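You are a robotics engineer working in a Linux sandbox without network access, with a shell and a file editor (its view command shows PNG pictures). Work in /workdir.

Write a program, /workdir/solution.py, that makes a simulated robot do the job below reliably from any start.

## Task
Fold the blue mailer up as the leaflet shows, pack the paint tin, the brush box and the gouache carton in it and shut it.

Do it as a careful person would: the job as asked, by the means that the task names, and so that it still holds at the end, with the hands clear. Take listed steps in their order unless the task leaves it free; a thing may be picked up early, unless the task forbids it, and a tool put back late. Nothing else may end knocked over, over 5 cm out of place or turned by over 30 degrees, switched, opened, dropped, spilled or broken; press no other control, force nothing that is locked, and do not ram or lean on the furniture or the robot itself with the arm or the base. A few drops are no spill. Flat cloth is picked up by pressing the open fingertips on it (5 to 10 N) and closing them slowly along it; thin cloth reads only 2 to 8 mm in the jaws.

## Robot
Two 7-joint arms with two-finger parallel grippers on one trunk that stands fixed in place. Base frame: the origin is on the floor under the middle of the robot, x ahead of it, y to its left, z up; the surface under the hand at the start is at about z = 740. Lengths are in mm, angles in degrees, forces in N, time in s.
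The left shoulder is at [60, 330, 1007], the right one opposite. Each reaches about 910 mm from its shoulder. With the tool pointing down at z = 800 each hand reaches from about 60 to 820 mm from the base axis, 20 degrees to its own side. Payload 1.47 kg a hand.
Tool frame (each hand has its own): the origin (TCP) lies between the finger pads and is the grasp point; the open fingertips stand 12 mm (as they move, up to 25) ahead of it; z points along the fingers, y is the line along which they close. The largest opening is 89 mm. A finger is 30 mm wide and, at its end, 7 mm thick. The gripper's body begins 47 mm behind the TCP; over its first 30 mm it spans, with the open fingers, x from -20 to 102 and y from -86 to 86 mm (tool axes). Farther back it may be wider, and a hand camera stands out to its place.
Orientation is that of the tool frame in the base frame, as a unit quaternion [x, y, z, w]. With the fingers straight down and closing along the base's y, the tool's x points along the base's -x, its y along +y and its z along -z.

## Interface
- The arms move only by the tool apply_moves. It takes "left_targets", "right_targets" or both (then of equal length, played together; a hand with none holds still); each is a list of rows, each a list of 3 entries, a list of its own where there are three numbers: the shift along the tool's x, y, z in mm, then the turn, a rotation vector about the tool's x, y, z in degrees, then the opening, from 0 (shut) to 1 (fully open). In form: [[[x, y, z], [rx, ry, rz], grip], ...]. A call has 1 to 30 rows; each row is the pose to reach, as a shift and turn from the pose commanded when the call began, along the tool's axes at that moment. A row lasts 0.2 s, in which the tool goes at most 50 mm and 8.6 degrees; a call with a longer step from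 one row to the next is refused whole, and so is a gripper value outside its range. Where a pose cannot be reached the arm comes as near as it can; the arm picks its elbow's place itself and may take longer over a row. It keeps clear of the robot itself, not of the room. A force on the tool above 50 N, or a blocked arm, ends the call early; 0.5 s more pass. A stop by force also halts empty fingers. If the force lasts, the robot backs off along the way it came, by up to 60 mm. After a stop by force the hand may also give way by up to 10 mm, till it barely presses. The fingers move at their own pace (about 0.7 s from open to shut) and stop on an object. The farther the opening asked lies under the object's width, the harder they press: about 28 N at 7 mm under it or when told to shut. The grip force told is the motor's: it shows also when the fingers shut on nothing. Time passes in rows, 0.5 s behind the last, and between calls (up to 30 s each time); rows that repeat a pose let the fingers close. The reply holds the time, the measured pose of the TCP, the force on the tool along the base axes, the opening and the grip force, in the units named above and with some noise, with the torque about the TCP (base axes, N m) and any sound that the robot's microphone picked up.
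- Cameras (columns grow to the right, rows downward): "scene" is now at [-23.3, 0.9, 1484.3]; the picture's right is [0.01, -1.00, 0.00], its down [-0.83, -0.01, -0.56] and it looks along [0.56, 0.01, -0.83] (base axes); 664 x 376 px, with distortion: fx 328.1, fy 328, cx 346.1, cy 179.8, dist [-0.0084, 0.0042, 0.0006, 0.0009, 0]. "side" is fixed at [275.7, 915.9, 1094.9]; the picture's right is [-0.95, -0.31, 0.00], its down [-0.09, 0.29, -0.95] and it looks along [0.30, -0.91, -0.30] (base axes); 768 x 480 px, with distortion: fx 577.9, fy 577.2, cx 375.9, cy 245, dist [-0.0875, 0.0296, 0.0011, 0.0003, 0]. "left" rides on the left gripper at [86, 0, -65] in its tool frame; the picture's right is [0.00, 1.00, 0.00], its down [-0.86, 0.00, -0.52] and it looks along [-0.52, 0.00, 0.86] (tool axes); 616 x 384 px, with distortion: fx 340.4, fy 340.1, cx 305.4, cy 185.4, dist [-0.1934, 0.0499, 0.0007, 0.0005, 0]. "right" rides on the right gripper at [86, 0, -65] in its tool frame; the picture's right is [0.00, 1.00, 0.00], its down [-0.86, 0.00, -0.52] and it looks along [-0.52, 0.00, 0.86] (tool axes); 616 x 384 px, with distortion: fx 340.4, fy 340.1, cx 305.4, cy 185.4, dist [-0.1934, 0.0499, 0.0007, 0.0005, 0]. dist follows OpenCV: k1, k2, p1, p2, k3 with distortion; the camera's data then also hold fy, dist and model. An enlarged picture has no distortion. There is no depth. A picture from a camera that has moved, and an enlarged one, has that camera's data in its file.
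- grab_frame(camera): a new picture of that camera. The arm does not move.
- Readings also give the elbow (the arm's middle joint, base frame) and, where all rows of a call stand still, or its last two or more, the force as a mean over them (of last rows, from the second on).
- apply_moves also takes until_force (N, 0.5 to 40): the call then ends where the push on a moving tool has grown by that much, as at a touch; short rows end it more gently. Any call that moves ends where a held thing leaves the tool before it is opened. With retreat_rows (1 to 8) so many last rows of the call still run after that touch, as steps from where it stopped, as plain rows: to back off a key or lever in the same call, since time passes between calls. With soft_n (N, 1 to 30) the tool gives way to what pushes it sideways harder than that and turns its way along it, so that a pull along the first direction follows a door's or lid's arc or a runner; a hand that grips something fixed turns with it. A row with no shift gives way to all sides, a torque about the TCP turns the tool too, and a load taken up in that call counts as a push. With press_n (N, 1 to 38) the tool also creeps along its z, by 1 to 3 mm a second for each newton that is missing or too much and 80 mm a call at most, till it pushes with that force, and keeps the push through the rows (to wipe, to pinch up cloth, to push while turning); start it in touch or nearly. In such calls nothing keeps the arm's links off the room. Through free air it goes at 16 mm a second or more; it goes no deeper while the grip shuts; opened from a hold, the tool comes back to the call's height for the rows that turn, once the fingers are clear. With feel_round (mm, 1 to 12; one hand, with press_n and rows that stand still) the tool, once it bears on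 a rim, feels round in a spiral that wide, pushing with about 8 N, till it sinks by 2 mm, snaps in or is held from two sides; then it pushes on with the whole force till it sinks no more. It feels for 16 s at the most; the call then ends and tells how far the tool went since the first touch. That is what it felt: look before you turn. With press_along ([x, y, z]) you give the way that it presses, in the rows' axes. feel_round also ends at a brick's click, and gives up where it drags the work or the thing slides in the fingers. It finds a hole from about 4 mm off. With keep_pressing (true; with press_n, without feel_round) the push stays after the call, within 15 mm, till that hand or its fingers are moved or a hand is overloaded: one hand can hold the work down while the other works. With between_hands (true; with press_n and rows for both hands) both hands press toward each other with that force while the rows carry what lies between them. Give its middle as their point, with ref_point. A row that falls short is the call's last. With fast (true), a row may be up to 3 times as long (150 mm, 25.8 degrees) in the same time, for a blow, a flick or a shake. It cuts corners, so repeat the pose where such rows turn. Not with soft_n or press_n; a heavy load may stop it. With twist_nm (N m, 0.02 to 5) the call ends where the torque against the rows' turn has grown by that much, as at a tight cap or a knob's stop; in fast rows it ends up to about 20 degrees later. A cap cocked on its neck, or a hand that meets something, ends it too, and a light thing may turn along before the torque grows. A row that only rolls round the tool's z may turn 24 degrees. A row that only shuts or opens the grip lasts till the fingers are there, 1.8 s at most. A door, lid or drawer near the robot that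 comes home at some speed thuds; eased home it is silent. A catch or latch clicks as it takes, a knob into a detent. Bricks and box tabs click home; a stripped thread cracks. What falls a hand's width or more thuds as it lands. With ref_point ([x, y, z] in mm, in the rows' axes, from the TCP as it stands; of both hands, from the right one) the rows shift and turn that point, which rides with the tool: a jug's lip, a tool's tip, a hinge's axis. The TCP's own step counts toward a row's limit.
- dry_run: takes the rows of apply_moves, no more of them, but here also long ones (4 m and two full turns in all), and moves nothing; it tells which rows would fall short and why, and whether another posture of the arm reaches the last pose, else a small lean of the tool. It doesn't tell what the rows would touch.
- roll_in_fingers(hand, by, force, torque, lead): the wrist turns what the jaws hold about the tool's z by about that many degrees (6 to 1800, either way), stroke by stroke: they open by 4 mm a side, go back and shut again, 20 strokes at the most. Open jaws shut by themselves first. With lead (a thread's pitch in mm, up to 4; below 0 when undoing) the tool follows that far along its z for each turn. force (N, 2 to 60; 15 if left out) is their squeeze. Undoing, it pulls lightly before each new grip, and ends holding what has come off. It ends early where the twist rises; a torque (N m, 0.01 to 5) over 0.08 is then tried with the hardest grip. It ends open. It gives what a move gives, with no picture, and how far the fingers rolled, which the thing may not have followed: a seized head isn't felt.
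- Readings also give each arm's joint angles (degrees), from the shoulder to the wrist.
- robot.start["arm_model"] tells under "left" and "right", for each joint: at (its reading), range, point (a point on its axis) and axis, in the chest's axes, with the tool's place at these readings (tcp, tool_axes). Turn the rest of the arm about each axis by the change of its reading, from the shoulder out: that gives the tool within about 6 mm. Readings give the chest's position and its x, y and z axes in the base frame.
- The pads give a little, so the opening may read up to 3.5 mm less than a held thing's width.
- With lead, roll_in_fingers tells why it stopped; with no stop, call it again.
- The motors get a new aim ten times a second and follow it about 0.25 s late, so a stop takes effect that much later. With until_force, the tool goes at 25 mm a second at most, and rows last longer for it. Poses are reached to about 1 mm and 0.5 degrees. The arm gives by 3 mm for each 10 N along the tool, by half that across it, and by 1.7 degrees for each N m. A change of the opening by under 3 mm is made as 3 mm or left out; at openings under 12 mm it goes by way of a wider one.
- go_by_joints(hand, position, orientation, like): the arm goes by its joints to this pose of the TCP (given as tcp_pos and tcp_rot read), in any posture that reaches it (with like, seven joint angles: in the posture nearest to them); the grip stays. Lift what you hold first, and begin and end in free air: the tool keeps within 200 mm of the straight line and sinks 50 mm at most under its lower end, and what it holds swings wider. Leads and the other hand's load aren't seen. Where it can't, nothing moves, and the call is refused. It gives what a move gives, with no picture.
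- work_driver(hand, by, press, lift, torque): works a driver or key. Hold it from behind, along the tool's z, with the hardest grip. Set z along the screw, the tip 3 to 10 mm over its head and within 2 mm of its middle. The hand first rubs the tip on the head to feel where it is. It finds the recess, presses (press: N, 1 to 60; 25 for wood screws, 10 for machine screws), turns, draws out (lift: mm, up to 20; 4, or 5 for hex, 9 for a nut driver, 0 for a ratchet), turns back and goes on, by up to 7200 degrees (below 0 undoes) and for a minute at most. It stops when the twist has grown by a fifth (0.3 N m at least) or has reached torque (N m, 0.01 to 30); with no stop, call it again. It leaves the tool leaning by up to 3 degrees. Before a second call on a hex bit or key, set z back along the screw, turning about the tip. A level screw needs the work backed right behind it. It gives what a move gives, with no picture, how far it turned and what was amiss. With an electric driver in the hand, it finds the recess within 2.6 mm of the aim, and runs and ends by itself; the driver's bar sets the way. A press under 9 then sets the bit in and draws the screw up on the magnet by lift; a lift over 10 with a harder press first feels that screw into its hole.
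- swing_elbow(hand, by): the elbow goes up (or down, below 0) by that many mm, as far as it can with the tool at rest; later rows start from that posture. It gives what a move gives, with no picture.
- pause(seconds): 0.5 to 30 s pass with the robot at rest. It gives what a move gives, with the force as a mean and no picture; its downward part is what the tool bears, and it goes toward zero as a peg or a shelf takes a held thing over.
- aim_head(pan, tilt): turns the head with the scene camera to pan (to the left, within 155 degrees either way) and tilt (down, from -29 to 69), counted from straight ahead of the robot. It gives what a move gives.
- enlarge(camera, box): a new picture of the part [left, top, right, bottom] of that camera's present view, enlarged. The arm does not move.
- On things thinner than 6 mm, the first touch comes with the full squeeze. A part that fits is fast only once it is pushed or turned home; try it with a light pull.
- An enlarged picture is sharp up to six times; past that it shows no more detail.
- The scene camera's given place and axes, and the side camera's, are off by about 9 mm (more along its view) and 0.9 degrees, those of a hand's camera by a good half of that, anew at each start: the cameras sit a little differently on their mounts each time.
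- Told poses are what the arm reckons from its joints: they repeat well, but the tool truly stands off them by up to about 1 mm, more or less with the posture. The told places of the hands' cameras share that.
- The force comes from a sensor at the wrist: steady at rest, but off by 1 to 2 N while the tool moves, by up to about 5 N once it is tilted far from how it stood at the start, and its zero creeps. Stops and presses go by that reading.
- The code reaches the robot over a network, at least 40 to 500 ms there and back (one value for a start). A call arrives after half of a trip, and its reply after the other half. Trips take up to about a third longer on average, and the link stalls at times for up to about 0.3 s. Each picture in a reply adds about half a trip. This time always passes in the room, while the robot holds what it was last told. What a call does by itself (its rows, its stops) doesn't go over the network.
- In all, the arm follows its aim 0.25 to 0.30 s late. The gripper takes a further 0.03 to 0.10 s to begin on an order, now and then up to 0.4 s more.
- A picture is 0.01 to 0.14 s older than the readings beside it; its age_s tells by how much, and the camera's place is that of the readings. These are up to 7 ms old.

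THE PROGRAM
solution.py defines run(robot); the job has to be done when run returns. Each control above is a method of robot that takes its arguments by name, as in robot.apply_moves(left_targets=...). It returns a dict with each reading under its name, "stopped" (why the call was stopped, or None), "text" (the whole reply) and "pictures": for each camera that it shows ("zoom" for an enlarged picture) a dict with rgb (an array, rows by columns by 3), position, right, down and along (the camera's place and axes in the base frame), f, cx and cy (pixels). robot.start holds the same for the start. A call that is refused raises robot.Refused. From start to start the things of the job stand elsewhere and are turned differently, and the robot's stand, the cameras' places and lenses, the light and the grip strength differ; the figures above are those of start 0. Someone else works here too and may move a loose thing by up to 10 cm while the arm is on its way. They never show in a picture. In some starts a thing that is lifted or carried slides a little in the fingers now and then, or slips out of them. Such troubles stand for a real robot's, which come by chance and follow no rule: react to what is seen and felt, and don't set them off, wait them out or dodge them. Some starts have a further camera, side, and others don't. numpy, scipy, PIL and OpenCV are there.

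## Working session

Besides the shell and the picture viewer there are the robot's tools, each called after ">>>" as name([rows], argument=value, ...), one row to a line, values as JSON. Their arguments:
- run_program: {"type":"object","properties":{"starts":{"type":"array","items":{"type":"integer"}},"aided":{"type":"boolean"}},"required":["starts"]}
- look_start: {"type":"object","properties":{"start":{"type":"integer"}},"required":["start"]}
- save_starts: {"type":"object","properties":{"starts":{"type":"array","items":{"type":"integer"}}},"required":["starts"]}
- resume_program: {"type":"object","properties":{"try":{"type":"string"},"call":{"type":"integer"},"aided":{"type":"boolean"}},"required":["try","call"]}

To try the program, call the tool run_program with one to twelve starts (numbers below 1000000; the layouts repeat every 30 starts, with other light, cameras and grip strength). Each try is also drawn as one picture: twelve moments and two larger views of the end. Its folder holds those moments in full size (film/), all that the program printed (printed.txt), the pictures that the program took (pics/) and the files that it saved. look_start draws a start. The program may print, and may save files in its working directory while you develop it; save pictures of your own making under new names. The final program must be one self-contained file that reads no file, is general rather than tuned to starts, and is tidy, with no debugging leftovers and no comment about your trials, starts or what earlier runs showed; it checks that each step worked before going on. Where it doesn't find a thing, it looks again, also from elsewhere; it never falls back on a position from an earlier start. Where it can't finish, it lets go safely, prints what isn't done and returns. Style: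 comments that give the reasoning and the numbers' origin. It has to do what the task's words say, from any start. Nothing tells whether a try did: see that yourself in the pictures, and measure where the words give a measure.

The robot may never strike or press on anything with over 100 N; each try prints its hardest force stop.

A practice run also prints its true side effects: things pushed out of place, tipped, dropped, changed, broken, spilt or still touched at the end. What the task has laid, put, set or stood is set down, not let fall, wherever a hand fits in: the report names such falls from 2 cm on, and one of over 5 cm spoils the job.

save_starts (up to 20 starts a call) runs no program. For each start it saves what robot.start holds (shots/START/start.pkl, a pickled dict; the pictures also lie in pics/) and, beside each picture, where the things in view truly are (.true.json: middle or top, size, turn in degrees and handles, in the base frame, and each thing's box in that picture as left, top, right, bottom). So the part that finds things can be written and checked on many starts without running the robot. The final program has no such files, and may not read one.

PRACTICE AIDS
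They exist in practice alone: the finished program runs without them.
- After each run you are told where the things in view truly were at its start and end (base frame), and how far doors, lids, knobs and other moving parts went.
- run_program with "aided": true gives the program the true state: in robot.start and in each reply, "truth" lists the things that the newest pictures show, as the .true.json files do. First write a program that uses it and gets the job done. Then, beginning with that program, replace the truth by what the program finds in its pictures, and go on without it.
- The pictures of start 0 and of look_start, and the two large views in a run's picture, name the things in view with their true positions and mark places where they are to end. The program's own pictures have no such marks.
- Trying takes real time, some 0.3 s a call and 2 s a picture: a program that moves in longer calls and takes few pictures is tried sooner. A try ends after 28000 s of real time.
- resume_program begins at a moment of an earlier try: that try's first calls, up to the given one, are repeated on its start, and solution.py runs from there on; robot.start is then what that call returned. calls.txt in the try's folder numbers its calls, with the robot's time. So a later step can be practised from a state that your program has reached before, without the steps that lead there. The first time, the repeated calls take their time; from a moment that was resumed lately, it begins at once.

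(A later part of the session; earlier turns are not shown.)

```bash
cd /workdir; cat src/6_pack*
```

```text
# ----------------------------------------------------------------------------------- packing

BOARD = 9.0              # the thickness of the board that the goods lie on
BITE = 8.5               # how far the fingertips reach down a good's sides: they thicken above that

# Side by side the goods would leave no room for fingers, so they are stacked in the middle.
TIN = Good("the paint tin", "red", 125, 52, 16, rounding=1.4)
BRUSH_BOX = Good("the brush box", "green", 160, 36, 16)
CARTON = Good("the gouache carton", "white", 90, 26, 17)
GOODS = (TIN, BRUSH_BOX, CARTON)


def opening_way(place, slope=80):
    """The left hand's shut fingers, from before the upright lid to where it lies flat behind."""
    slopes = np.linspace(max(slope + 20, 100), -5, 12)
    return [place.pose(on_lid(s, slope) + (-50, -PAD_HALF, 0), DOWN, vec(0, 1, 0), 0)
            for s, slope in [(210, slopes[0])] + [(150, slope) for slope in slopes]]


def packing_ways(place):
    """The ways at the packing place that come nearest to the arms' limits."""
    yield LEFT, opening_way(place)[::4]
    yield RIGHT, [on_flap_corner(place, RIGHT, 35, fold) for fold in (0, 60, 120)]
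    for side in HAND:
        yield side, [drawn_back(on_wing_middle(place, side, 35, 0), 90), on_wing_middle(place, side, 28, 90)]
        yield side, [astride(place, side, slope, u, 6) for slope, u in ((35, 190), (35, 61), (125, 61), (101, 220))]
        yield side, spreading_way(place, side, 99)


PACK_STATION = Station(Place(440, 140, -93), RIGHT, [(-90, 235), (0, 240), (90, 235)], packing_ways)


def open_lid(job):
    """Bend the lid back until it stays at about 40 degrees, clear of the hand that packs."""
    rig = job.rig
    job.hold(PACK_STATION)
    box = job.look({"lid": 15})
    if box.slope > 48:
        poses = opening_way(box.place, box.slope)
        rig.go(LEFT, jaws(0))
        rig.fly(LEFT, *poses[::4])
        rig.go(LEFT, *poses, step=25)
        rig.pause(3)
        rig.go(LEFT, *poses[:3:-2], shifted(poses[3], 50 * UP))
        rig.park(LEFT)
        job.expect({"lid": -52})
    job.leave_wall()
    if job.look({"lid": 12, "flap": 12, "left wing": 10, "right wing": 10}).slope > 52:
        raise Trouble("the lid does not stay open")


def true_up_again(job):
    """The rest of the work is done here, and the right hand's camera is to guide the packing."""
    job.settle(PACK_STATION)
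    job.true_up(RIGHT, ((170, 10, 30), (-95, 10, -30), (-10, -10, 0)), MAILER_SPREAD, FAR)


def bed(good):
    """The height at which a good is to lie in the tray."""
    return CARD + sum(other.height for other in GOODS[:[other.name for other in GOODS].index(good.name)])


def refind(good, views, reach, spread):
    """Fit a good that lies within this reach of where it is thought to be; its sides may be in
    the light or in the shade."""
    fits = []
    for sides in (True, False):
        guess, _ = search(good.but(dict(sides=sides)), views[-1], good["x"] + vec(-reach, reach),
                          good["y"] + vec(-reach, reach), good["yaw"] + np.arange(-15, 16, 3))
        fits.append(fit(guess, views, spread, (6, 4, 3, 2.5)))
    found = max(fits, key=lambda found: found.support)
    if found.support < 0.55:
        raise Trouble(f"{good.name} is not where it seemed to be")
    return found.body


def find(job, good):
    """Search all of the table for a good, and fit it to an enlarged picture."""
    room, eyes = job.room, job.eyes
    wide = eyes.grab("scene")
    good = good.but(dict(x=500.0, y=-100.0, z=TABLE + BOARD + good.height / 2))
    good, _ = search(good, wide, (220, 850), (-500, 500), range(0, 180, 12),
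                     lambda points: room.lookup(room.low, points))
    # If its line of sight leads into the tray, it lies there and not on the board.
    sight = good.middle - wide.position
    x, y, z = good.middle + sight * (bed(good) - BOARD) / sight[2]
    if (np.abs(job.box.place.local((x, y, z))[:2]) < (HALF_U, HALF_V)).all():
        good = good.but(dict(x=x, y=y, z=z))
    view = eyes.close_up(np.vstack(good.faces()), 70).hide(job.box.faces(["front"]))
    return refind(good, [view], 30, PLACE_SPREAD)


def is_packed(job, good):
    """Whether it lies in the tray, clear of where the wings (u = 90) and the flap come down."""
    corners = job.box.place.local(np.vstack(good.faces()))
    return np.abs(corners[:, 0]).max() < 84.5 and np.abs(corners[:, 1]).max() < 45


def over_good(place, good, u, w, facing, gap=None):
    """A hand with its jaws across a good's width; the point is between its fingertips."""
    return place.pose((u, 0, w), DOWN, vec(facing, 0, 0), gap, (0, 0, tip_ahead(good.width)))


def pick_up(job, good):
    """Grip a good.  Returns how the hand lies on it: the turn of its camera, and how far off its
    middle it holds it."""
    rig, eyes = job.rig, job.eyes

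    def on(depth, u=0, gap=None):
        top = good["z"] + good.height / 2 - TABLE
        return over_good(good.place, good, u, top - depth, facing, gap)

    def merit(choice):
        nonlocal good, facing
        good, facing = choice
        way = [on(-75), on(BITE), on(-90)] + [over_good(job.box.place, good, 0, w, facing) for w in (110, 10)]
        return rig.plan(RIGHT, way).score - abs(wrap(good["yaw"] - job.box["yaw"])) / 20

    facing = 1
    good, facing = max(itertools.product((good, good.but({"yaw": good["yaw"] + 180})), (1, -1)), key=merit)
    rig.go(RIGHT, jaws(good.width + 24))
    rig.fly(RIGHT, on(-75), on(BITE), *(over_good(job.box.place, good, 0, w, facing) for w in (110, 10)))
    # The hand's camera is the truer one.  Its two pictures give the height as well, and the last
    # shows that the good is still there.
    views = []
    for height, reach in ((75, 30), (14, 8)):
        rig.go(RIGHT, on(-height), STAY, step=25)
        views.append(eyes.grab("right"))
        good = refind(good, views, reach, dict(x=8, y=8, yaw=4, z=6))
    for spare, u in ((12, 0), (6, 0), (6, 20), (6, -20)):      # a neighbour may lie close by
        rig.go(RIGHT, on(-8, u, good.width + spare), STAY, STAY, step=15)
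        rig.go(RIGHT, on(BITE, u), step=5, until_force=5)
        if rig.measured(RIGHT).p[2] < on(5.5).p[2]:
            rig.grip(RIGHT, good.name, good.width, good.width - 5)
            return facing, u
        rig.go(RIGHT, on(-8, u), step=15)
    raise Trouble(f"the fingers find no room beside {good.name}")


def pack(job, good):
    """Set a good in the middle of the tray, on the ones before it."""
    rig = job.rig
    job.settle(PACK_STATION)
    good = find(job, good)
    if is_packed(job, good):
        return
    facing, u = pick_up(job, good)
    taken = rig.told[RIGHT]._replace(gap=None)
    tips = good.height - BITE                    # over the good's underside

    def above(w):
        return over_good(job.box.place, good, u, w + tips, facing)

    high = above(RIM + 15)
    lifted = shifted(taken, UP * (high.p[2] - taken.p[2]))
    # From farther back than the tray, the straight way would graze a wing: so come in from the side.
    aside, behind, _ = job.box.place.local(lifted.p)
    way = [lifted]
    if behind > 0 and abs(aside) > HALF_U:
        way.append(shifted(high, job.box.place.R[:, 0] * math.copysign(max(abs(aside), 260), aside)))
    try:
        rig.go(RIGHT, *way, high, STAY, step=25)
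        job.look()
        rig.go(RIGHT, above(RIM + 15), STAY, step=15)
        rig.go(RIGHT, above(bed(good) - 5), step=4, until_force=4)
        if rig.measured(RIGHT).p[2] > above(bed(good) + 15).p[2]:
            raise Trouble(f"{good.name} caught on something")
    except Trouble:
        if RIGHT in rig.holds:                   # back to where it came from
            rig.go(RIGHT, rig.told[RIGHT]._replace(p=vec(*rig.told[RIGHT].p[:2], high.p[2])), *way[::-1],
                   shifted(taken, 15 * UP), step=25)
            rig.go(RIGHT, shifted(taken, 5 * DOWN), step=4, until_force=4)
            rig.release(RIGHT, good.width + 8)
        raise
    rig.release(RIGHT, good.width + 4)
    rig.go(RIGHT, above(bed(good) + 15), step=8)
    rig.go(RIGHT, above(130))
    rig.park(RIGHT)
    job.look()
    if not is_packed(job, find(job, good)):
        raise Trouble(f"{good.name} does not lie as it should")


# ---------------------------------------------------------------------------------- shutting

def on_flap_corner(place, side, slope, fold, gap=None):
    along = lid_axes(slope + fold)[0]
    return place.pose(on_lid(LID, slope) + 30 * along + (62 * side, 0, 0),
                      vec(-side * cos(24), 0, 0) - along * sin(24), -along, gap)


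def on_wing_middle(place, side, slope, fold, gap=None):
    return on_wing(place, side, on_lid(71, slope), slope, fold, 25, 18, 1, gap)


def astride(place, side, slope, u, height, spare=4):
    """One finger sweeps a wing, this high over the lid; the other lies behind the lid as an anvil."""
    along, inward = lid_axes(slope)
    gap = height + CARD + spare
    return place.pose(on_lid(71, slope) + (gap / 2 - MID - spare) * inward + (side * u, 0, 0),
                      vec(-side, 0, 0), -along, gap, (0, 0, tip_ahead(gap)))


def fold_flap(job):
    """Pinch a corner of the tuck flap and fold it to 120 degrees; it stays at about 70."""
    rig = job.rig
    job.settle(PACK_STATION)
    box = job.look({"lid": 8, "flap": 12}, ({"flap": 0}, {"flap": 60}))
    if box["flap"] > 58:
        return
    place, slope = box.place, box.slope
    side = max((RIGHT, LEFT), key=lambda side: min(8, rig.plan(
        side, [on_flap_corner(place, side, slope, fold) for fold in (0, 60, 120)]).score))
    pinch = partial(on_flap_corner, place, side, slope)
    start = pinch(box["flap"], 45)
    turning = [pinch(fold) for fold in np.linspace(box["flap"], 120, 13)]
    rig.fly(side, drawn_back(start, 100), *turning[::3])
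    rig.go(side, drawn_back(start, 55), step=25)
    job.confirm(place)
    rig.go(side, start, STAY, step=25)
    rig.grip(side, "the tuck flap", CARD)
    rig.go(side, *turning, *wait(6), turn=5)
    rig.go(side, *(pinch(fold) for fold in range(110, 69, -10)), turn=5)
    rig.release(side, 35)
    rig.go(side, drawn_back(rig.told[side], 100))
    rig.park(side)
    job.expect({"flap": 69})
    if job.look({"lid": 8, "flap": 15})["flap"] < 58:
        raise Trouble(f"the tuck flap stands at {job.box['flap']:.0f} degrees only")


def spreading_way(place, side, slope):
    """Clear of a wing, round it as it stands at 113 degrees, and with it at 87."""
    pose = on_wing(place, side, on_lid(62, slope), slope, 78, 40, 48, -1, 45)
    behind, pulled = (shifted(pose, place.R @ (side * (9.2 + 59 * cos(fold)), 0, 0)) for fold in (113, 87))
    return [drawn_back(behind, 80), behind, pulled]


def spread_wings(job):
    """Bend both wings back to square: there is only 10 mm between the brush box and the walls.

    The hands pull against each other, each with its inner finger behind a wing's edge.
    """
    rig = job.rig
    ways = {side: spreading_way(job.box.place, side, job.box.slope) for side in HAND}
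    for side in HAND:
        rig.fly(side, *ways[side])
    rig.move({side: [way[1], STAY] for side, way in ways.items()}, step=20)
    rig.move({side: [way[2], *wait(0.6), way[1]] for side, way in ways.items()}, step=6)
    rig.move({side: [way[0]] for side, way in ways.items()}, step=20)
    job.expect({"left wing": 88, "right wing": 88})


def fold_wings(job):
    """Fold both wings flat on the lid, so that they stay a little past square, and raise the lid.

    One hand or the other always has hold of the lid, for the tray would slide away from a push.
    """
    rig = job.rig
    job.settle(PACK_STATION)
    box = job.look({"lid": 8, "left wing": 30, "right wing": 30})
    place, slope = box.place, box.slope

    def pinch(side, fold, slope=slope, gap=None):
        return on_wing_middle(place, side, slope, fold, gap)

    def sweeping(side, slope=slope):
        # The anvil must not slide under load, or it curls up: so the hand first goes all the way
        # in, on the wing's arc, and only then shuts.
        at = partial(astride, place, side, slope)
        return ([at(135, 38)] + [at(WING_U + 46 * cos(fold), 46 * sin(fold) - 1) for fold in range(70, 131, 15)]
                + [at(61, height, 0) for height in (30, 24, 18, 12)])

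    def flat(side, slope):
        return astride(place, side, slope, 61, 6, 0)._replace(gap=0)

    starts = {side: pinch(side, box[f"{HAND[side]} wing"], gap=45) for side in HAND}
    turning = {side: [pinch(side, fold, 28) for fold in np.linspace(box[f"{HAND[side]} wing"], 90, 10)[1:]]
               for side in HAND}
    for side in HAND:
        rig.fly(side, drawn_back(starts[side], 90), starts[side], *turning[side][2::3])
    rig.move({side: [drawn_back(starts[side], 55)] for side in HAND}, step=25)
    job.confirm(place)
    rig.move({side: [starts[side], STAY] for side in HAND}, step=25)
    rig.move({side: [jaws(0)] for side in HAND})
    for side in HAND:
        rig.grip(side, "the lid's wing", CARD)
    # A first fold leaves the wings at 50 degrees, which the open jaws can span.
    rig.move({side: turning[side] + wait(2) for side in HAND}, turn=5)
    rig.move({side: [pinch(side, fold, 28) for fold in (80, 70, 60)] + [pinch(side, 50)] for side in HAND}, turn=5)
    job.expect({"left wing": 50, "right wing": 50})
    for side in (RIGHT, LEFT):
        rig.release(side, 30)
        rig.go(side, drawn_back(rig.told[side], 70))
        rig.fly(side, astride(place, side, slope, 190, 38), *(flat(side, s) for s in (slope, 80, 125)))
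        rig.go(side, sweeping(side)[0], step=20)
        rig.go(side, *sweeping(side), STAY, flat(side, slope), step=7)
        rig.grip(side, "the wing flat on the lid", 2 * CARD)
    # Taken on to 125 degrees, the lid stays about upright.
    rig.move({side: [flat(side, s) for s in np.linspace(slope, 125, 12)] + wait(4) for side in HAND}, turn=5)
    rig.move({side: [flat(side, s) for s in np.linspace(125, 101, 4)] for side in HAND}, turn=5)
    job.expect({"lid": 9, "left wing": 103, "right wing": 103})
    for side in (LEFT, RIGHT):
        rig.holds.pop(side)
        rig.go(side, *sweeping(side, 101)[::-1], step=8)
        rig.go(side, astride(place, side, 101, 220, 38))
    spread_wings(job)
    for side in HAND:
        rig.park(side)
    box = job.look({"lid": 8, "flap": 8, "left wing": 12, "right wing": 12})
    if min(box["left wing"], box["right wing"]) < 78:
        raise Trouble("a wing would not clear its side wall")


def shut_lid(job):
    """Bring the lid down with one finger on it and one on the flap, which steers the flap inside."""
    rig = job.rig
    job.settle(PACK_STATION)
    box = job.look({"lid": 8, "flap": 8})
    place, gap = box.place, 58

    def steadying(u, w):
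        return place.pose((-u, -15, w), vec(sin(20), 0, -cos(20)), vec(-1, 0, 0), 0, (-PAD_HALF, 0, TIP))

    def on_flap(slope, fold, r):
        along, inward = lid_axes(slope + fold)
        return place.pose(on_lid(LID, slope) + r * along - MID * inward + (15, gap / 2, 0), DOWN, vec(1, 0, 0),
                          gap, (0, 0, tip_ahead(gap)))

    def on_top(slope, s, deeper=0):
        return place.pose(on_lid(s, slope) - MID * lid_axes(slope)[1] + (15, -gap / 2, -deeper), DOWN,
                          vec(1, 0, 0), gap, (0, 0, tip_ahead(gap)))

    rig.go(LEFT, jaws(0))
    rig.fly(LEFT, steadying(220, 150), steadying(97, 70))
    rig.go(LEFT, steadying(130, 100))
    job.confirm(place)
    rig.go(LEFT, steadying(97, 84), STAY)
    rig.touch(LEFT, steadying(97, 55))
    rig.press(LEFT, 12)
    start = on_flap(box.slope, box["flap"], 45)
    tuck = [on_flap(*corner) for corner in ((108, 77, 44), (120, 86, 42), (135, 98, 38), (142, 106, 35),
                                            (150, 111, 30), (158, 108, 23))]
    home = [on_top(*corner) for corner in ((163, 62), (170, 78), (178, 85), (180, 85, 3), (180, 85, 6))]
    rig.go(RIGHT, jaws(gap))
    rig.fly(RIGHT, shifted(start, place.R @ (150, 0, 70)), start, *tuck[::2], home[-1])
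    rig.go(RIGHT, shifted(start, 60 * UP), start, STAY)
    rig.go(RIGHT, *tuck, step=6)
    rig.go(RIGHT, *home, STAY, step=4)
    rig.pause(8)
    rig.go(RIGHT, on_top(180, 85, -70), step=10)
    rig.go(LEFT, steadying(110, 110), steadying(160, 170))
    job.expect({"lid": 90, "flap": 90, "left wing": 92, "right wing": 92})
    for side in HAND:
        rig.park(side)
    if job.look({"lid": 10}).slope < 174:
        raise Trouble(f"the lid stands {180 - job.box.slope:.0f} degrees open")


# ----------------------------------------------------------------------------------- the job

TRIES = 4

STEPS = (
    ("finding the mailer", survey),
    ("folding up the front wall", fold_front),
    ("folding up the back wall", fold_back),
    *((f"folding in the {HAND[side]} ears", partial(fold_ears, side=side)) for side in (LEFT, RIGHT)),
    *((f"locking the {HAND[side]} side wall", partial(lock_side, side=side)) for side in (RIGHT, LEFT)),
    ("opening the lid wide", open_lid),
    ("measuring the tray", true_up_again),
    *((f"packing {good.name}", partial(pack, good=good)) for good in GOODS),
    ("folding the tuck flap", fold_flap),
    ("folding the lid's wings", fold_wings),
    ("shutting the lid", shut_lid))


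def run(robot):
    job = Job(robot)
    for number, (name, step) in enumerate(STEPS):
        for _ in range(TRIES):
            try:
                step(job)
                break
            except Trouble as trouble:
                print(f"Trouble in {name}: {trouble}.")
                job.let_go()
        else:
            print("Not done: " + ", ".join(name for name, _ in STEPS[number:]) + ".")
            return
    print("The mailer is folded, packed and shut.")
```

```bash
cd /workdir; cat dev/mk.sh dev/hook.py dev/lib.py dev/f.sh dev/vl.py dev/ed.py; ls runs | tail -12
```

```text
#!/bin/bash
# mk.sh                      pure program
# mk.sh dev "PY" [state]     with hook; PY = extra python; state = runs/X/state_K.pkl
cd /workdir
cat src/[0-9]_*.py > solution.py
if [ $# -gt 0 ]; then cat dev/hook.py >> solution.py
  if [ -n "$3" ]; then python3 - "$3" >> solution.py <<'P'
import sys,base64,re,zlib,pickle
b=open(sys.argv[1],'rb').read(); S=zlib.decompress(b)
print("FIRST=%s; STATE=%r"%(re.search(r'state_(\d+)',sys.argv[1]).group(1),base64.b64encode(zlib.compress(S,9)).decode()))
print('resume at call',pickle.loads(S)['n'],file=sys.stderr)
P
  fi
  if [ -f "$2" ]; then cat "$2" >> solution.py; else echo -e "$2" >> solution.py; fi
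fi
python3 -m py_compile solution.py


# ---- dev hook
import pickle as _pk, base64 as _b64, zlib as _zl
np.set_printoptions(precision=1, suppress=True, linewidth=200)
import builtins as _bi
def print(*a,**k):
    t=' '.join(map(str,a)); open('log.txt','a').write(t+'\n')
    if VERB or not t.startswith(('   fit','==','   NOTE')) and 'left the tool' not in t or 'hardest' in t or 'thud' in t or 'leant' in t: _bi.print(t)
TRUTH={}; STATE=None; FIRST=0; LAST=99; VERB=1; MOM=0; LOOKS=[]
TN={'front':'front wall','back':'back wall','flap':'tuck flap','left wing':'left lid wing','right wing':'right lid wing'}
ab=lambda n:''.join(w[0] for w in n.split()).upper() if ' ' in n else n
class Proxy:
    def __init__(s,r): s._r=r; s.start=dict(r.start); s.Refused=r.Refused; s.n=0; s.t=0; s.hp=''; s.note(r.start)
    def note(s,o):
        s.t=o.get('time_s',s.t)
        for t in o.get('truth',[]): TRUTH[t['name'].replace('blue mailer ','')]=dict(t,at=s.n)
    def __getattr__(s,n):
        f=getattr(s._r,n)
        def g(**k):
            try: o=f(**k)
            except s.Refused as e: print('   REFUSED',s.n,n,str(e)[:150]); raise
            s.n+=1; s.note(o)
            if o.get('stopped') and 'as much as' not in o['stopped']: print('   STOP',s.n,o['stopped'][:130])
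            for l in o['text'].splitlines():
                if l.startswith('heard') or 'out of reach' in l or 'leant' in l or ('hardest press' in l and l!=s.hp): print('   NOTE',s.n,l[:200])
                if 'hardest press' in l: s.hp=l
            if 'left_force' in o:
                wr=JOB.rig.arms[RIGHT].wall_room(JOB.rig.arms[RIGHT].balls(np.array(o['right_joint angles']),o['right_opening']))
                if wr<-6 and s.n>1: print(f'   WALL {s.n} {wr:.0f}')
            if 'left_force' in o and JOB.box:
                P=JOB.box.place; ff=lambda x:','.join(f'{a:.0f}' for a in x); m=TRUTH.get('blue mailer'); line=f"{s.n} {n[:5]} {s.t:.0f}s"
                for h in ('left','right'):
                    tip=P.local(o[h+'_tcp_pos']+Rotation.from_quat(o[h+'_tcp_rot']).apply([0,0,24]))
                    if np.linalg.norm(tip)<330: line+=f" |{h[0]} {ff(tip)} F{ff(P.R.T@o[h+'_force'])} g{o[h+'_opening']:.0f}"+(f" M{ff(100*P.R.T@o[h+'_moment'])} G{o[h+'_grip_force']:.0f}" if MOM else '')
                line+=' | '+' '.join(sorted(f"{ab(n)}={t['now']:.0f}" for n,t in TRUTH.items() if 'now' in t and abs(t['now'])>1.5 and t['at']==s.n))
                if m and m['at']==s.n: line+=f" @{ff(P.local(m['centre']))} {m['yaw']-P.yaw:.0f}"+(f" t{m['tilt']}" if m['tilt'] else '')
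                open('trace.txt','a').write(line+'\n')
            return o
        return g
def save(name,obj): open(name,'wb').write(_zl.compress(_pk.dumps(obj),1))
def pack_view(v):
    return dict(camera=v.camera,png=cv2.imencode('.png',v.raw.astype(np.uint8))[1].tobytes(),told=v.told,focal=v.focal,centre=v.centre,lens=v.lens,open=cv2.imencode('.png',(v.open*255).astype(np.uint8))[1].tobytes())
GN={'red':'paint tin','green':'brush box','white':'gouache carton'}
def versus(b,names):
    if isinstance(b,Good):
        t=TRUTH.get(GN[b.colour]); return 'no truth' if not t else f"{b.colour} err {vec(*(b.middle-t['centre']),wrap(b['yaw']-t['yaw'],180))}"+('' if t['at']>=JOB.rig.robot.n-1 else ' old')
    m=TRUTH.get('blue mailer'); o=f"({b['x']:.0f},{b['y']:.0f},{b['yaw']:.0f})"
    if m: o+=f" e({b['x']-m['centre'][0]:.0f},{b['y']-m['centre'][1]:.0f},{b['yaw']-m['yaw']:.0f})"+(f"t{m['tilt']}" if m['tilt'] else '')+('' if m['at']>=JOB.rig.robot.n-1 else 'old')
    for n in names:
        if n in b.CUT and (names[n]!=4 or abs(b[n]-TRUTH.get(TN.get(n,n),{'now':b[n]})['now'])>6 and TRUTH[TN.get(n,n)]['at']>=JOB.rig.robot.n-1): t=TRUTH.get(TN.get(n,n)); o+=f" {ab(n)}={b[n]:.0f}"+(f"/{t['now']:.0f}"+('' if t['at']>=JOB.rig.robot.n-1 else '?') if t else '')
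    return o
_fit=fit; LASTFIT=[]
def fit(body,views,spread,*a,**k):
    f=_fit(body,views,spread,*a,**k)
    if not isinstance(body,Good): print(f'   fit {JOB.rig.robot.n} s{f.support:.2f} c{cover(f.body,views[0])/100:.0f}',versus(f.body,spread))
    if not a or a[0]!=FAR or len(views)>1 or cover(f.body,views[0])>cover(LASTFIT[0].body,views[0]): keep(body,views,spread,f)
    LASTFIT[:]=[f]; return f
def keep(body,views,spread,f):
    save(f'look_{JOB.rig.robot.n:03d}.pkl',dict(views=[pack_view(v) for v in views],mounts=dict(JOB.eyes.mounts),colours=JOB.eyes.colours,kind=body.colour,prior=body.values,expected=JOB.box.values if JOB.box else None,found=f.body.values,spread=spread,truth=TRUTH,n=JOB.rig.robot.n))
_refind=refind
def refind(good,views,reach,spread):
    global fit
    L=[]; outer=fit
    def fit(*a,**k): L.append(_fit(*a,**k)); return L[-1]
    try: return _refind(good,views,reach,spread)
    finally:
        fit=outer; f=max(L,key=lambda f:f.support); keep(good,views,spread,f)
        print(f'   fit {JOB.rig.robot.n}',views[-1].camera,'/'.join(f'{x.support:.2f}' for x in L),versus(f.body,spread))
def angles(): return ' '.join(sorted(f"{ab(n)}={t['now']:.0f}" for n,t in TRUTH.items() if 'now' in t and abs(t['now'])>1.5))
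P3=lambda p:(p.x,p.y,p.yaw)
def dump(job):
    h=job.eyes.head; r=job.room.__dict__
    return dict(n=job.rig.robot.n,start={k:job.rig.robot.start[k] for k in ('arm_model','chest position','chest axes')},now={k:v for k,v in job.rig.now.items() if k.startswith(('left_','right_'))},
      box=job.box.values,room={k:(v.astype(np.int16) if k in('inside','free') else v) for k,v in r.items() if k!='grid'},mounts=job.eyes.mounts,colours=job.eyes.colours,
      head=dict(camera='scene',raw=np.zeros(h.raw.shape,np.uint8),told=h.told,focal=h.focal,centre=h.centre,lens=h.lens),told={k:tuple(v) for k,v in job.rig.told.items()},holds=job.rig.holds,
      held=job.held and (job.held.side,P3(job.held.place),job.held.facing),places={P3(k):P3(v) for k,v in job.places.items()},
      rest={k:v for k,v in job.__dict__.items() if k not in('rig','eyes','box','room','held','places')},truth=TRUTH)
def restore(r,S):
    r.start={**S['now'],**S['start'],**r.start}; r.n=S['n']; job=Job(r); TRUTH.update({**S['truth'],**TRUTH})
    job.box=Mailer(0,0,0).but(S['box']); job.room=object.__new__(Room); job.room.__dict__.update(S['room'],grid=table_grid(Room.X,Room.Y,Room.CELL))
    job.rig.arms[RIGHT].bound=min(-445,S['room'].get('right_end',Room.Y[0]+5*np.percentile(np.argmax(S['room']['inside'][65:130]>0,axis=1),75))+45)
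    job.eyes.mounts=S['mounts']; job.eyes.colours=S['colours']; job.eyes.head=object.__new__(View); job.eyes.head.__dict__.update(S['head'])
    job.rig.told={k:Pose(*v) for k,v in S['told'].items()}; job.rig.holds=S['holds']; job.__dict__.update({k:v for k,v in S['rest'].items() if k!='front_at_rest'}); job.locked=S['rest'].get('locked',{s for s in HAND if job.box[HAND[s]+' outer wall']>80}); job.rig.things=lambda:[job.box.balls(),job.room.balls]
    W={P3(s.wish):s.wish for s in (BACK_STATION,PACK_STATION,*SIDE_STATIONS.values())}; job.places={W[k]:Place(*v) for k,v in S['places'].items() if k in W}
    if S['held']: side,p,f=S['held']; job.held=Hold(side,next((q for q in job.places.values() if P3(q)==p),Place(*p)),f)
    return job
_run=run; _Job=Job
def run(robot):
    global JOB,Job,STEPS
    r=Proxy(robot); JOB=restore(r,_pk.loads(_zl.decompress(_b64.b64decode(STATE)))) if STATE else Job(r); Job=lambda robot:JOB
    def wrapped(k,name,step):
        def f(job):
            try: step(job)
            except Trouble: print('   at call',r.n,angles()); raise
            if job.room: save(f'state_{k+1}.pkl',dump(job))
            print(f'== {k} {name[-24:]} n={r.n} t={r.t:.0f}',angles() if VERB>1 else '')
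        return f
    STEPS=[(name,wrapped(k,name,step)) for k,(name,step) in enumerate(STEPS)][FIRST:LAST]
    _run(r); print(angles())
import glob,json,pickle,time,sys
exec(compile(''.join(open(_f).read() for _f in sorted(glob.glob('/workdir/src/[0-9]_*.py'))),'/workdir/solution.py','exec'))
from PIL import Image
np.set_printoptions(precision=1,suppress=True,linewidth=200)
exec(open('/workdir/dev/lay.py').read())
class StartOnly:
    Refused=type('Refused',(Exception,),{})
    def __init__(s,n): s.start=pickle.load(open(f'/workdir/shots/{n}/start.pkl','rb'))
def overlay(view,body,scale=1,all_=False):
    im=np.clip(view.raw*(140/np.median(view.raw))**0.7,0,255).astype(np.uint8); im[view.open<0.5]=im[view.open<0.5]*0.75
    im=cv2.resize(im,None,fx=scale,fy=scale,interpolation=cv2.INTER_CUBIC)
    F=body.faces(); pairs,n=view.rim(F); P=view.project(np.vstack(F))
    px=lambda p:tuple(int(c*16) for c in (p+0.5)*scale-0.5)
    if all_:
        for i in view.shown(F): cv2.polylines(im,[np.array([px(p) for p in view.project(F[i])],np.int32)],True,(255,160,0),1,cv2.LINE_AA,4)
    if len(pairs):
        m=P[pairs].mean(1); d=view.edges(body.colour,m,n,4)
        for a,e in zip(m,d): cv2.circle(im,px(a),18,(255,0,0) if np.isnan(e) else (255,255,0) if abs(e)>1.5 else (0,255,0),-1,cv2.LINE_AA,4)
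    return im
def sheet(ims,cols,w,out='/workdir/view/m.png',labels=None):
    h=int(w*0.6); W=np.zeros((h*((len(ims)+cols-1)//cols),w*cols,3),np.uint8)
    for i,im in enumerate(ims):
        s=min(w/im.shape[1],h/im.shape[0]); im=cv2.resize(im,(int(im.shape[1]*s),int(im.shape[0]*s)),interpolation=cv2.INTER_AREA)
        if labels: cv2.putText(im,str(labels[i]),(3,13),0,0.45,(255,255,0),1,cv2.LINE_AA)
        W[h*(i//cols):,w*(i%cols):][:im.shape[0],:im.shape[1]]=im
    Image.fromarray(W).save(out)
import zlib
def load(p): return pickle.loads(zlib.decompress(open(p,'rb').read()))
def unpack_view(d,mounts,colours):
    v=object.__new__(View); v.camera=d['camera']; v.raw=cv2.imdecode(np.frombuffer(d['png'],np.uint8),-1).astype(np.float32); v.told=d['told']; v.focal=d['focal']; v.centre=d['centre']; v.lens=d['lens']; v.open=cv2.imdecode(np.frombuffer(d['open'],np.uint8),-1).astype(np.float32)/255
    v.remount(mounts[v.camera]); v.balance(colours[v.camera]); return v
def room_pic(room,view):
    im=sample(view.raw,view.project(room.grid)); im=np.clip(im*(140/np.median(view.raw))**0.7,0,255).astype(np.uint8)
    im=cv2.resize(im,None,fx=2,fy=2); 
    for m,c in (((room.inside>0).astype(np.uint8),(0,255,0)),(room.taken,(255,0,0))):
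        cs,_=cv2.findContours(cv2.resize(m,None,fx=2,fy=2,interpolation=cv2.INTER_NEAREST),cv2.RETR_LIST,cv2.CHAIN_APPROX_NONE); cv2.drawContours(im,cs,-1,c,1)
    return np.ascontiguousarray(im[::-1,::-1])

def getlook(p):
    D=load(p); V=[unpack_view(d,D['mounts'],D['colours']) for d in D['views']]
    b={'blue':Mailer(0,0,0),'red':TIN,'green':BRUSH_BOX,'white':CARTON}[D['kind']]
    return D,V,b.but(D['prior']),b.but(D['found'])

def getjob(p):
    S=load(p); r=type('R',(),dict(start={**S['now'],**S['start']}))(); job=Job(r)
    job.box=Mailer(0,0,0).but(S['box']); job.room=object.__new__(Room); job.room.__dict__.update(S['room'],grid=table_grid(Room.X,Room.Y,Room.CELL))
    job.rig.arms[RIGHT].bound=min(-445,S['room']['right_end']+45); job.rig.things=lambda:[job.box.balls(),job.room.balls]; job.S=S
    return job
def why(arm,way,other=None):
    p=arm.plan(way,other)
    if p.postures is None: return 'unreachable'
    Q=p.postures; B=[arm.balls(q,max(w.gap or 0 for w in way)) for q in Q]; m=np.minimum(Q-arm.low,arm.high-Q).min(0)
    return f"score {p.score:.0f} jnt{m.argmin()+1} {m.min():.0f} elb {Q[:,3].min():.0f} swing {Q[np.abs(Q[:,2]).argmax(),2]:.0f} wall {min(map(arm.wall_room,B)):.0f}"+(f" apart {min(clearance(b,other) for b in B):.0f}" if other is not None else '')
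#!/bin/bash
# f.sh RUN from to [sed-extra]
awk -v a=$2 -v b=$3 '$1>=a && $1<=b' /workdir/runs/$1/trace.txt | sed "s/ lid=[-0-9]*//; s/ [LR]LW=[-0-9]*//g; $4" | cut -c1-160
exec(open('/workdir/dev/lib.py').read())
# vl.py run n n n ...   overlays of saved looks
d=sorted(glob.glob(f'/workdir/runs/{sys.argv[1]}*'))[0]; ims=[]; L=[]
for n in sys.argv[2:]:
    D,V,p,f=getlook(f'{d}/look_{int(n):03d}.pkl'); ims+=[overlay(v,f,2,True) for v in V]; L+=[n]*len(V)
c=1 if len(ims)==1 else 2 if len(ims)<5 else 3
sheet(ims,c,{1:900,2:700,3:560}[c],labels=L)
def sub(f,a,b):
    f='/workdir/src/'+f if '/' not in f else f
    s=open(f).read(); assert s.count(a)==1,(f,a,s.count(a)); open(f,'w').write(s.replace(a,b))
def cut(f,a,b,new):
    f='/workdir/src/'+f if '/' not in f else f
    s=open(f).read(); assert s.count(a)==1,(f,a,s.count(a)); i=s.index(a); j=s.index(b,i+1) if b else len(s); open(f,'w').write(s[:i]+new+s[j:])
075_start1
076_start2
076_start23
076_start3
076_start4
077_start23
078_start23
079_start15
079_start23
079_start24
079_start4
079_start6
```

```bash
cd /workdir; for s in 23 24 6 15 4; do echo "=== $s"; grep -v "   fit" runs/079_start$s/log.txt | cut -c1-200 | head -60; done
```

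```text
=== 23
   WALL 2 -14
== 0 finding the mailer n=17 t=28 
   NOTE 45 right hand out of reach, approached as far as the arm can: row 1 (row 1: the arm would meet the other arm; short by 6.0 mm and 0.0 degrees)
   at call 45 FW=96
Trouble in folding up the front wall: a pose was out of reach.
   NOTE 47 right hand out of reach, approached as far as the arm can: row 1 (row 1: the arm would meet the other arm; short by 16.0 mm and 0.0 degrees)
While letting go: a pose was out of reach
== 1 olding up the front wall n=55 t=106 
== 2 folding up the back wall n=83 t=178 
== 3 folding in the left ears n=100 t=237 
== 4 olding in the right ears n=127 t=305 
   STOP 139 stopped in row 3 (right hand): the held thing left the tool; the commanded pose is now the measured one
   NOTE 145 heard: click, click
== 5 king the right side wall n=152 t=357 
   NOTE 178 heard: click, click
== 6 cking the left side wall n=186 t=431 
== 7 opening the lid wide n=200 t=462 
== 8 measuring the tray n=213 t=485 
== 9 packing the paint tin n=236 t=523 
== 10 packing the brush box n=259 t=556 
== 11 cking the gouache carton n=282 t=590 
== 12 folding the tuck flap n=297 t=627 
   STOP 316 stopped in row 19 (right hand): the held thing left the tool; the commanded pose is now the measured one
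== 13 folding the lid's wings n=343 t=742 
   STOP 357 stopped in row 6 (right hand): the held thing left the tool; the commanded pose is now the measured one
== 14 shutting the lid n=364 t=798 
The mailer is folded, packed and shut.
BW=91 FW=89 LBE=90 LFE=90 LIW=86 LLW=90 LOW=90 LWT=94 RBE=90 RFE=90 RIW=88 RLW=89 ROW=90 RWT=92 TF=88 lid=91
=== 24
   WALL 2 -15
== 0 finding the mailer n=17 t=28 
   NOTE 47 right hand out of reach, approached as far as the arm can: row 6 (row 6: the arm would meet the other arm; short by 11.0 mm and 2.0 degrees)
   at call 47 FW=55
Trouble in folding up the front wall: a pose was out of reach.
   NOTE 49 right hand out of reach, approached as far as the arm can: row 1 (row 1: the arm would meet the other arm; short by 18.0 mm and 0.0 degrees)
While letting go: a pose was out of reach
== 1 olding up the front wall n=54 t=113 
== 2 folding up the back wall n=82 t=186 
== 3 folding in the left ears n=99 t=247 
== 4 olding in the right ears n=126 t=316 
   STOP 138 stopped in row 3 (right hand): the held thing left the tool; the commanded pose is now the measured one
   STOP 145 stopped in row 3 (right hand): the held thing left the tool; the commanded pose is now the measured one
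   STOP 146 stopped in row 9 (right hand): the held thing left the tool; the commanded pose is now the measured one
   STOP 147 stopped in row 9 (right hand): the held thing left the tool; the commanded pose is now the measured one
   NOTE 148 heard: click, click
   STOP 149 stopped in row 1 (right hand): the held thing left the tool; the commanded pose is now the measured one
   STOP 154 stopped in row 4 (left hand): the force on the tool passed its limit at 51 N (the readings are from after the stop); the commanded
   at call 154 BW=88 FW=89 LBE=79 LFE=62 LOW=8 LWT=4 RBE=90 RFE=90 RIW=93 ROW=90 RWT=87 lid=-13
Trouble in locking the right side wall: stopped in row 4 (left hand): the force on the tool passed its limit at 51 N (the readings are from after the stop); the commanded pose is now the measured one.
   at call 164 BW=88 FW=87 LBE=79 LFE=65 RBE=90 RFE=90 RIW=93 ROW=90 RWT=87 lid=-14
Trouble in locking the right side wall: the mailer does not look as it should.
   at call 167 BW=88 FW=87 LBE=79 LFE=65 RBE=90 RFE=90 RIW=93 ROW=90 RWT=87 lid=-14
Trouble in locking the right side wall: the mailer does not look as it should.
Not done: locking the right side wall, locking the left side wall, opening the lid wide, measuring the tray, packing the paint tin, packing the brush box, packing the gouache carton, folding the tuck 
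BW=88 FW=87 LBE=79 LFE=65 RBE=90 RFE=90 RIW=93 ROW=90 RWT=87 lid=-14
=== 6
   WALL 2 -15
== 0 finding the mailer n=18 t=25 
   at call 44 
Trouble in folding up the front wall: the front wall stands at 0 degrees only.
== 1 olding up the front wall n=71 t=127 
== 2 folding up the back wall n=99 t=192 
== 3 folding in the left ears n=116 t=248 
== 4 olding in the right ears n=144 t=315 
   NOTE 163 heard: click, click
   STOP 164 stopped in row 2 (right hand): the held thing left the tool; the commanded pose is now the measured one
   STOP 170 stopped (left hand): the force on the tool passed its limit at 73 N (the readings are from after the stop); the commanded pose is 
   at call 170 BW=88 FW=89 LBE=81 LFE=45 LOW=4 LWT=3 RBE=90 RFE=90 RIW=92 ROW=90 RWT=88 lid=-18
Trouble in locking the right side wall: stopped (left hand): the force on the tool passed its limit at 73 N (the readings are from after the stop); the commanded pose is now the measured one.
   at call 189 BW=89 FW=88 LBE=81 LFE=64 RBE=90 RFE=90 RIW=92 ROW=90 RWT=88 lid=-17
Trouble in locking the right side wall: the mailer does not look as it should.
   at call 203 BW=89 FW=88 LBE=81 LFE=64 RBE=90 RFE=90 RIW=92 ROW=90 RWT=88 lid=-17
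Trouble in locking the right side wall: the mailer does not look as it should.
Not done: locking the right side wall, locking the left side wall, opening the lid wide, measuring the tray, packing the paint tin, packing the brush box, packing the gouache carton, folding the tuck 
BW=89 FW=88 LBE=81 LFE=64 RBE=90 RFE=90 RIW=92 ROW=90 RWT=87 lid=-19
=== 15
   WALL 2 -117
== 0 finding the mailer n=17 t=26 
== 1 olding up the front wall n=42 t=84 
== 2 folding up the back wall n=70 t=151 
== 3 folding in the left ears n=87 t=211 
== 4 olding in the right ears n=114 t=280 
   STOP 136 stopped in row 8 (right hand): the held thing left the tool; the commanded pose is now the measured one
   STOP 150 stopped in row 8 (right hand): the held thing left the tool; the commanded pose is now the measured one
   STOP 164 stopped in row 8 (right hand): the held thing left the tool; the commanded pose is now the measured one
   at call 170 BW=83 FW=87 LBE=80 LFE=81 RBE=82 RFE=81 lid=-20
Trouble in locking the right side wall: the tabs did not click home.
   NOTE 200 heard: click, click
== 5 king the right side wall n=207 t=449 
   NOTE 235 heard: click, click
== 6 cking the left side wall n=242 t=526 
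== 7 opening the lid wide n=256 t=557 
== 8 measuring the tray n=269 t=579 
== 9 packing the paint tin n=292 t=611 
== 10 packing the brush box n=316 t=647 
== 11 cking the gouache carton n=340 t=683 
== 12 folding the tuck flap n=355 t=720 
== 13 folding the lid's wings n=402 t=835 
   STOP 416 stopped in row 6 (right hand): the held thing left the tool; the commanded pose is now the measured one
== 14 shutting the lid n=423 t=893 
The mailer is folded, packed and shut.
BW=91 FW=89 LBE=90 LFE=90 LIW=86 LLW=92 LOW=90 LWT=94 RBE=90 RFE=90 RIW=89 RLW=89 ROW=90 RWT=90 TF=89 lid=91
=== 4
   WALL 2 -17
== 0 finding the mailer n=18 t=31 
== 1 olding up the front wall n=45 t=93 
   at call 49 FW=56
Trouble in folding up the back wall: the mailer is 6 mm and 0 degrees off its place.
   at call 56 FW=56
Trouble in folding up the back wall: the mailer is 6 mm and 0 degrees off its place.
   at call 63 FW=56
Trouble in folding up the back wall: the mailer is 5 mm and 0 degrees off its place.
Not done: folding up the back wall, folding in the left ears, folding in the right ears, locking the right side wall, locking the left side wall, opening the lid wide, measuring the tray, packing the 
FW=56
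```

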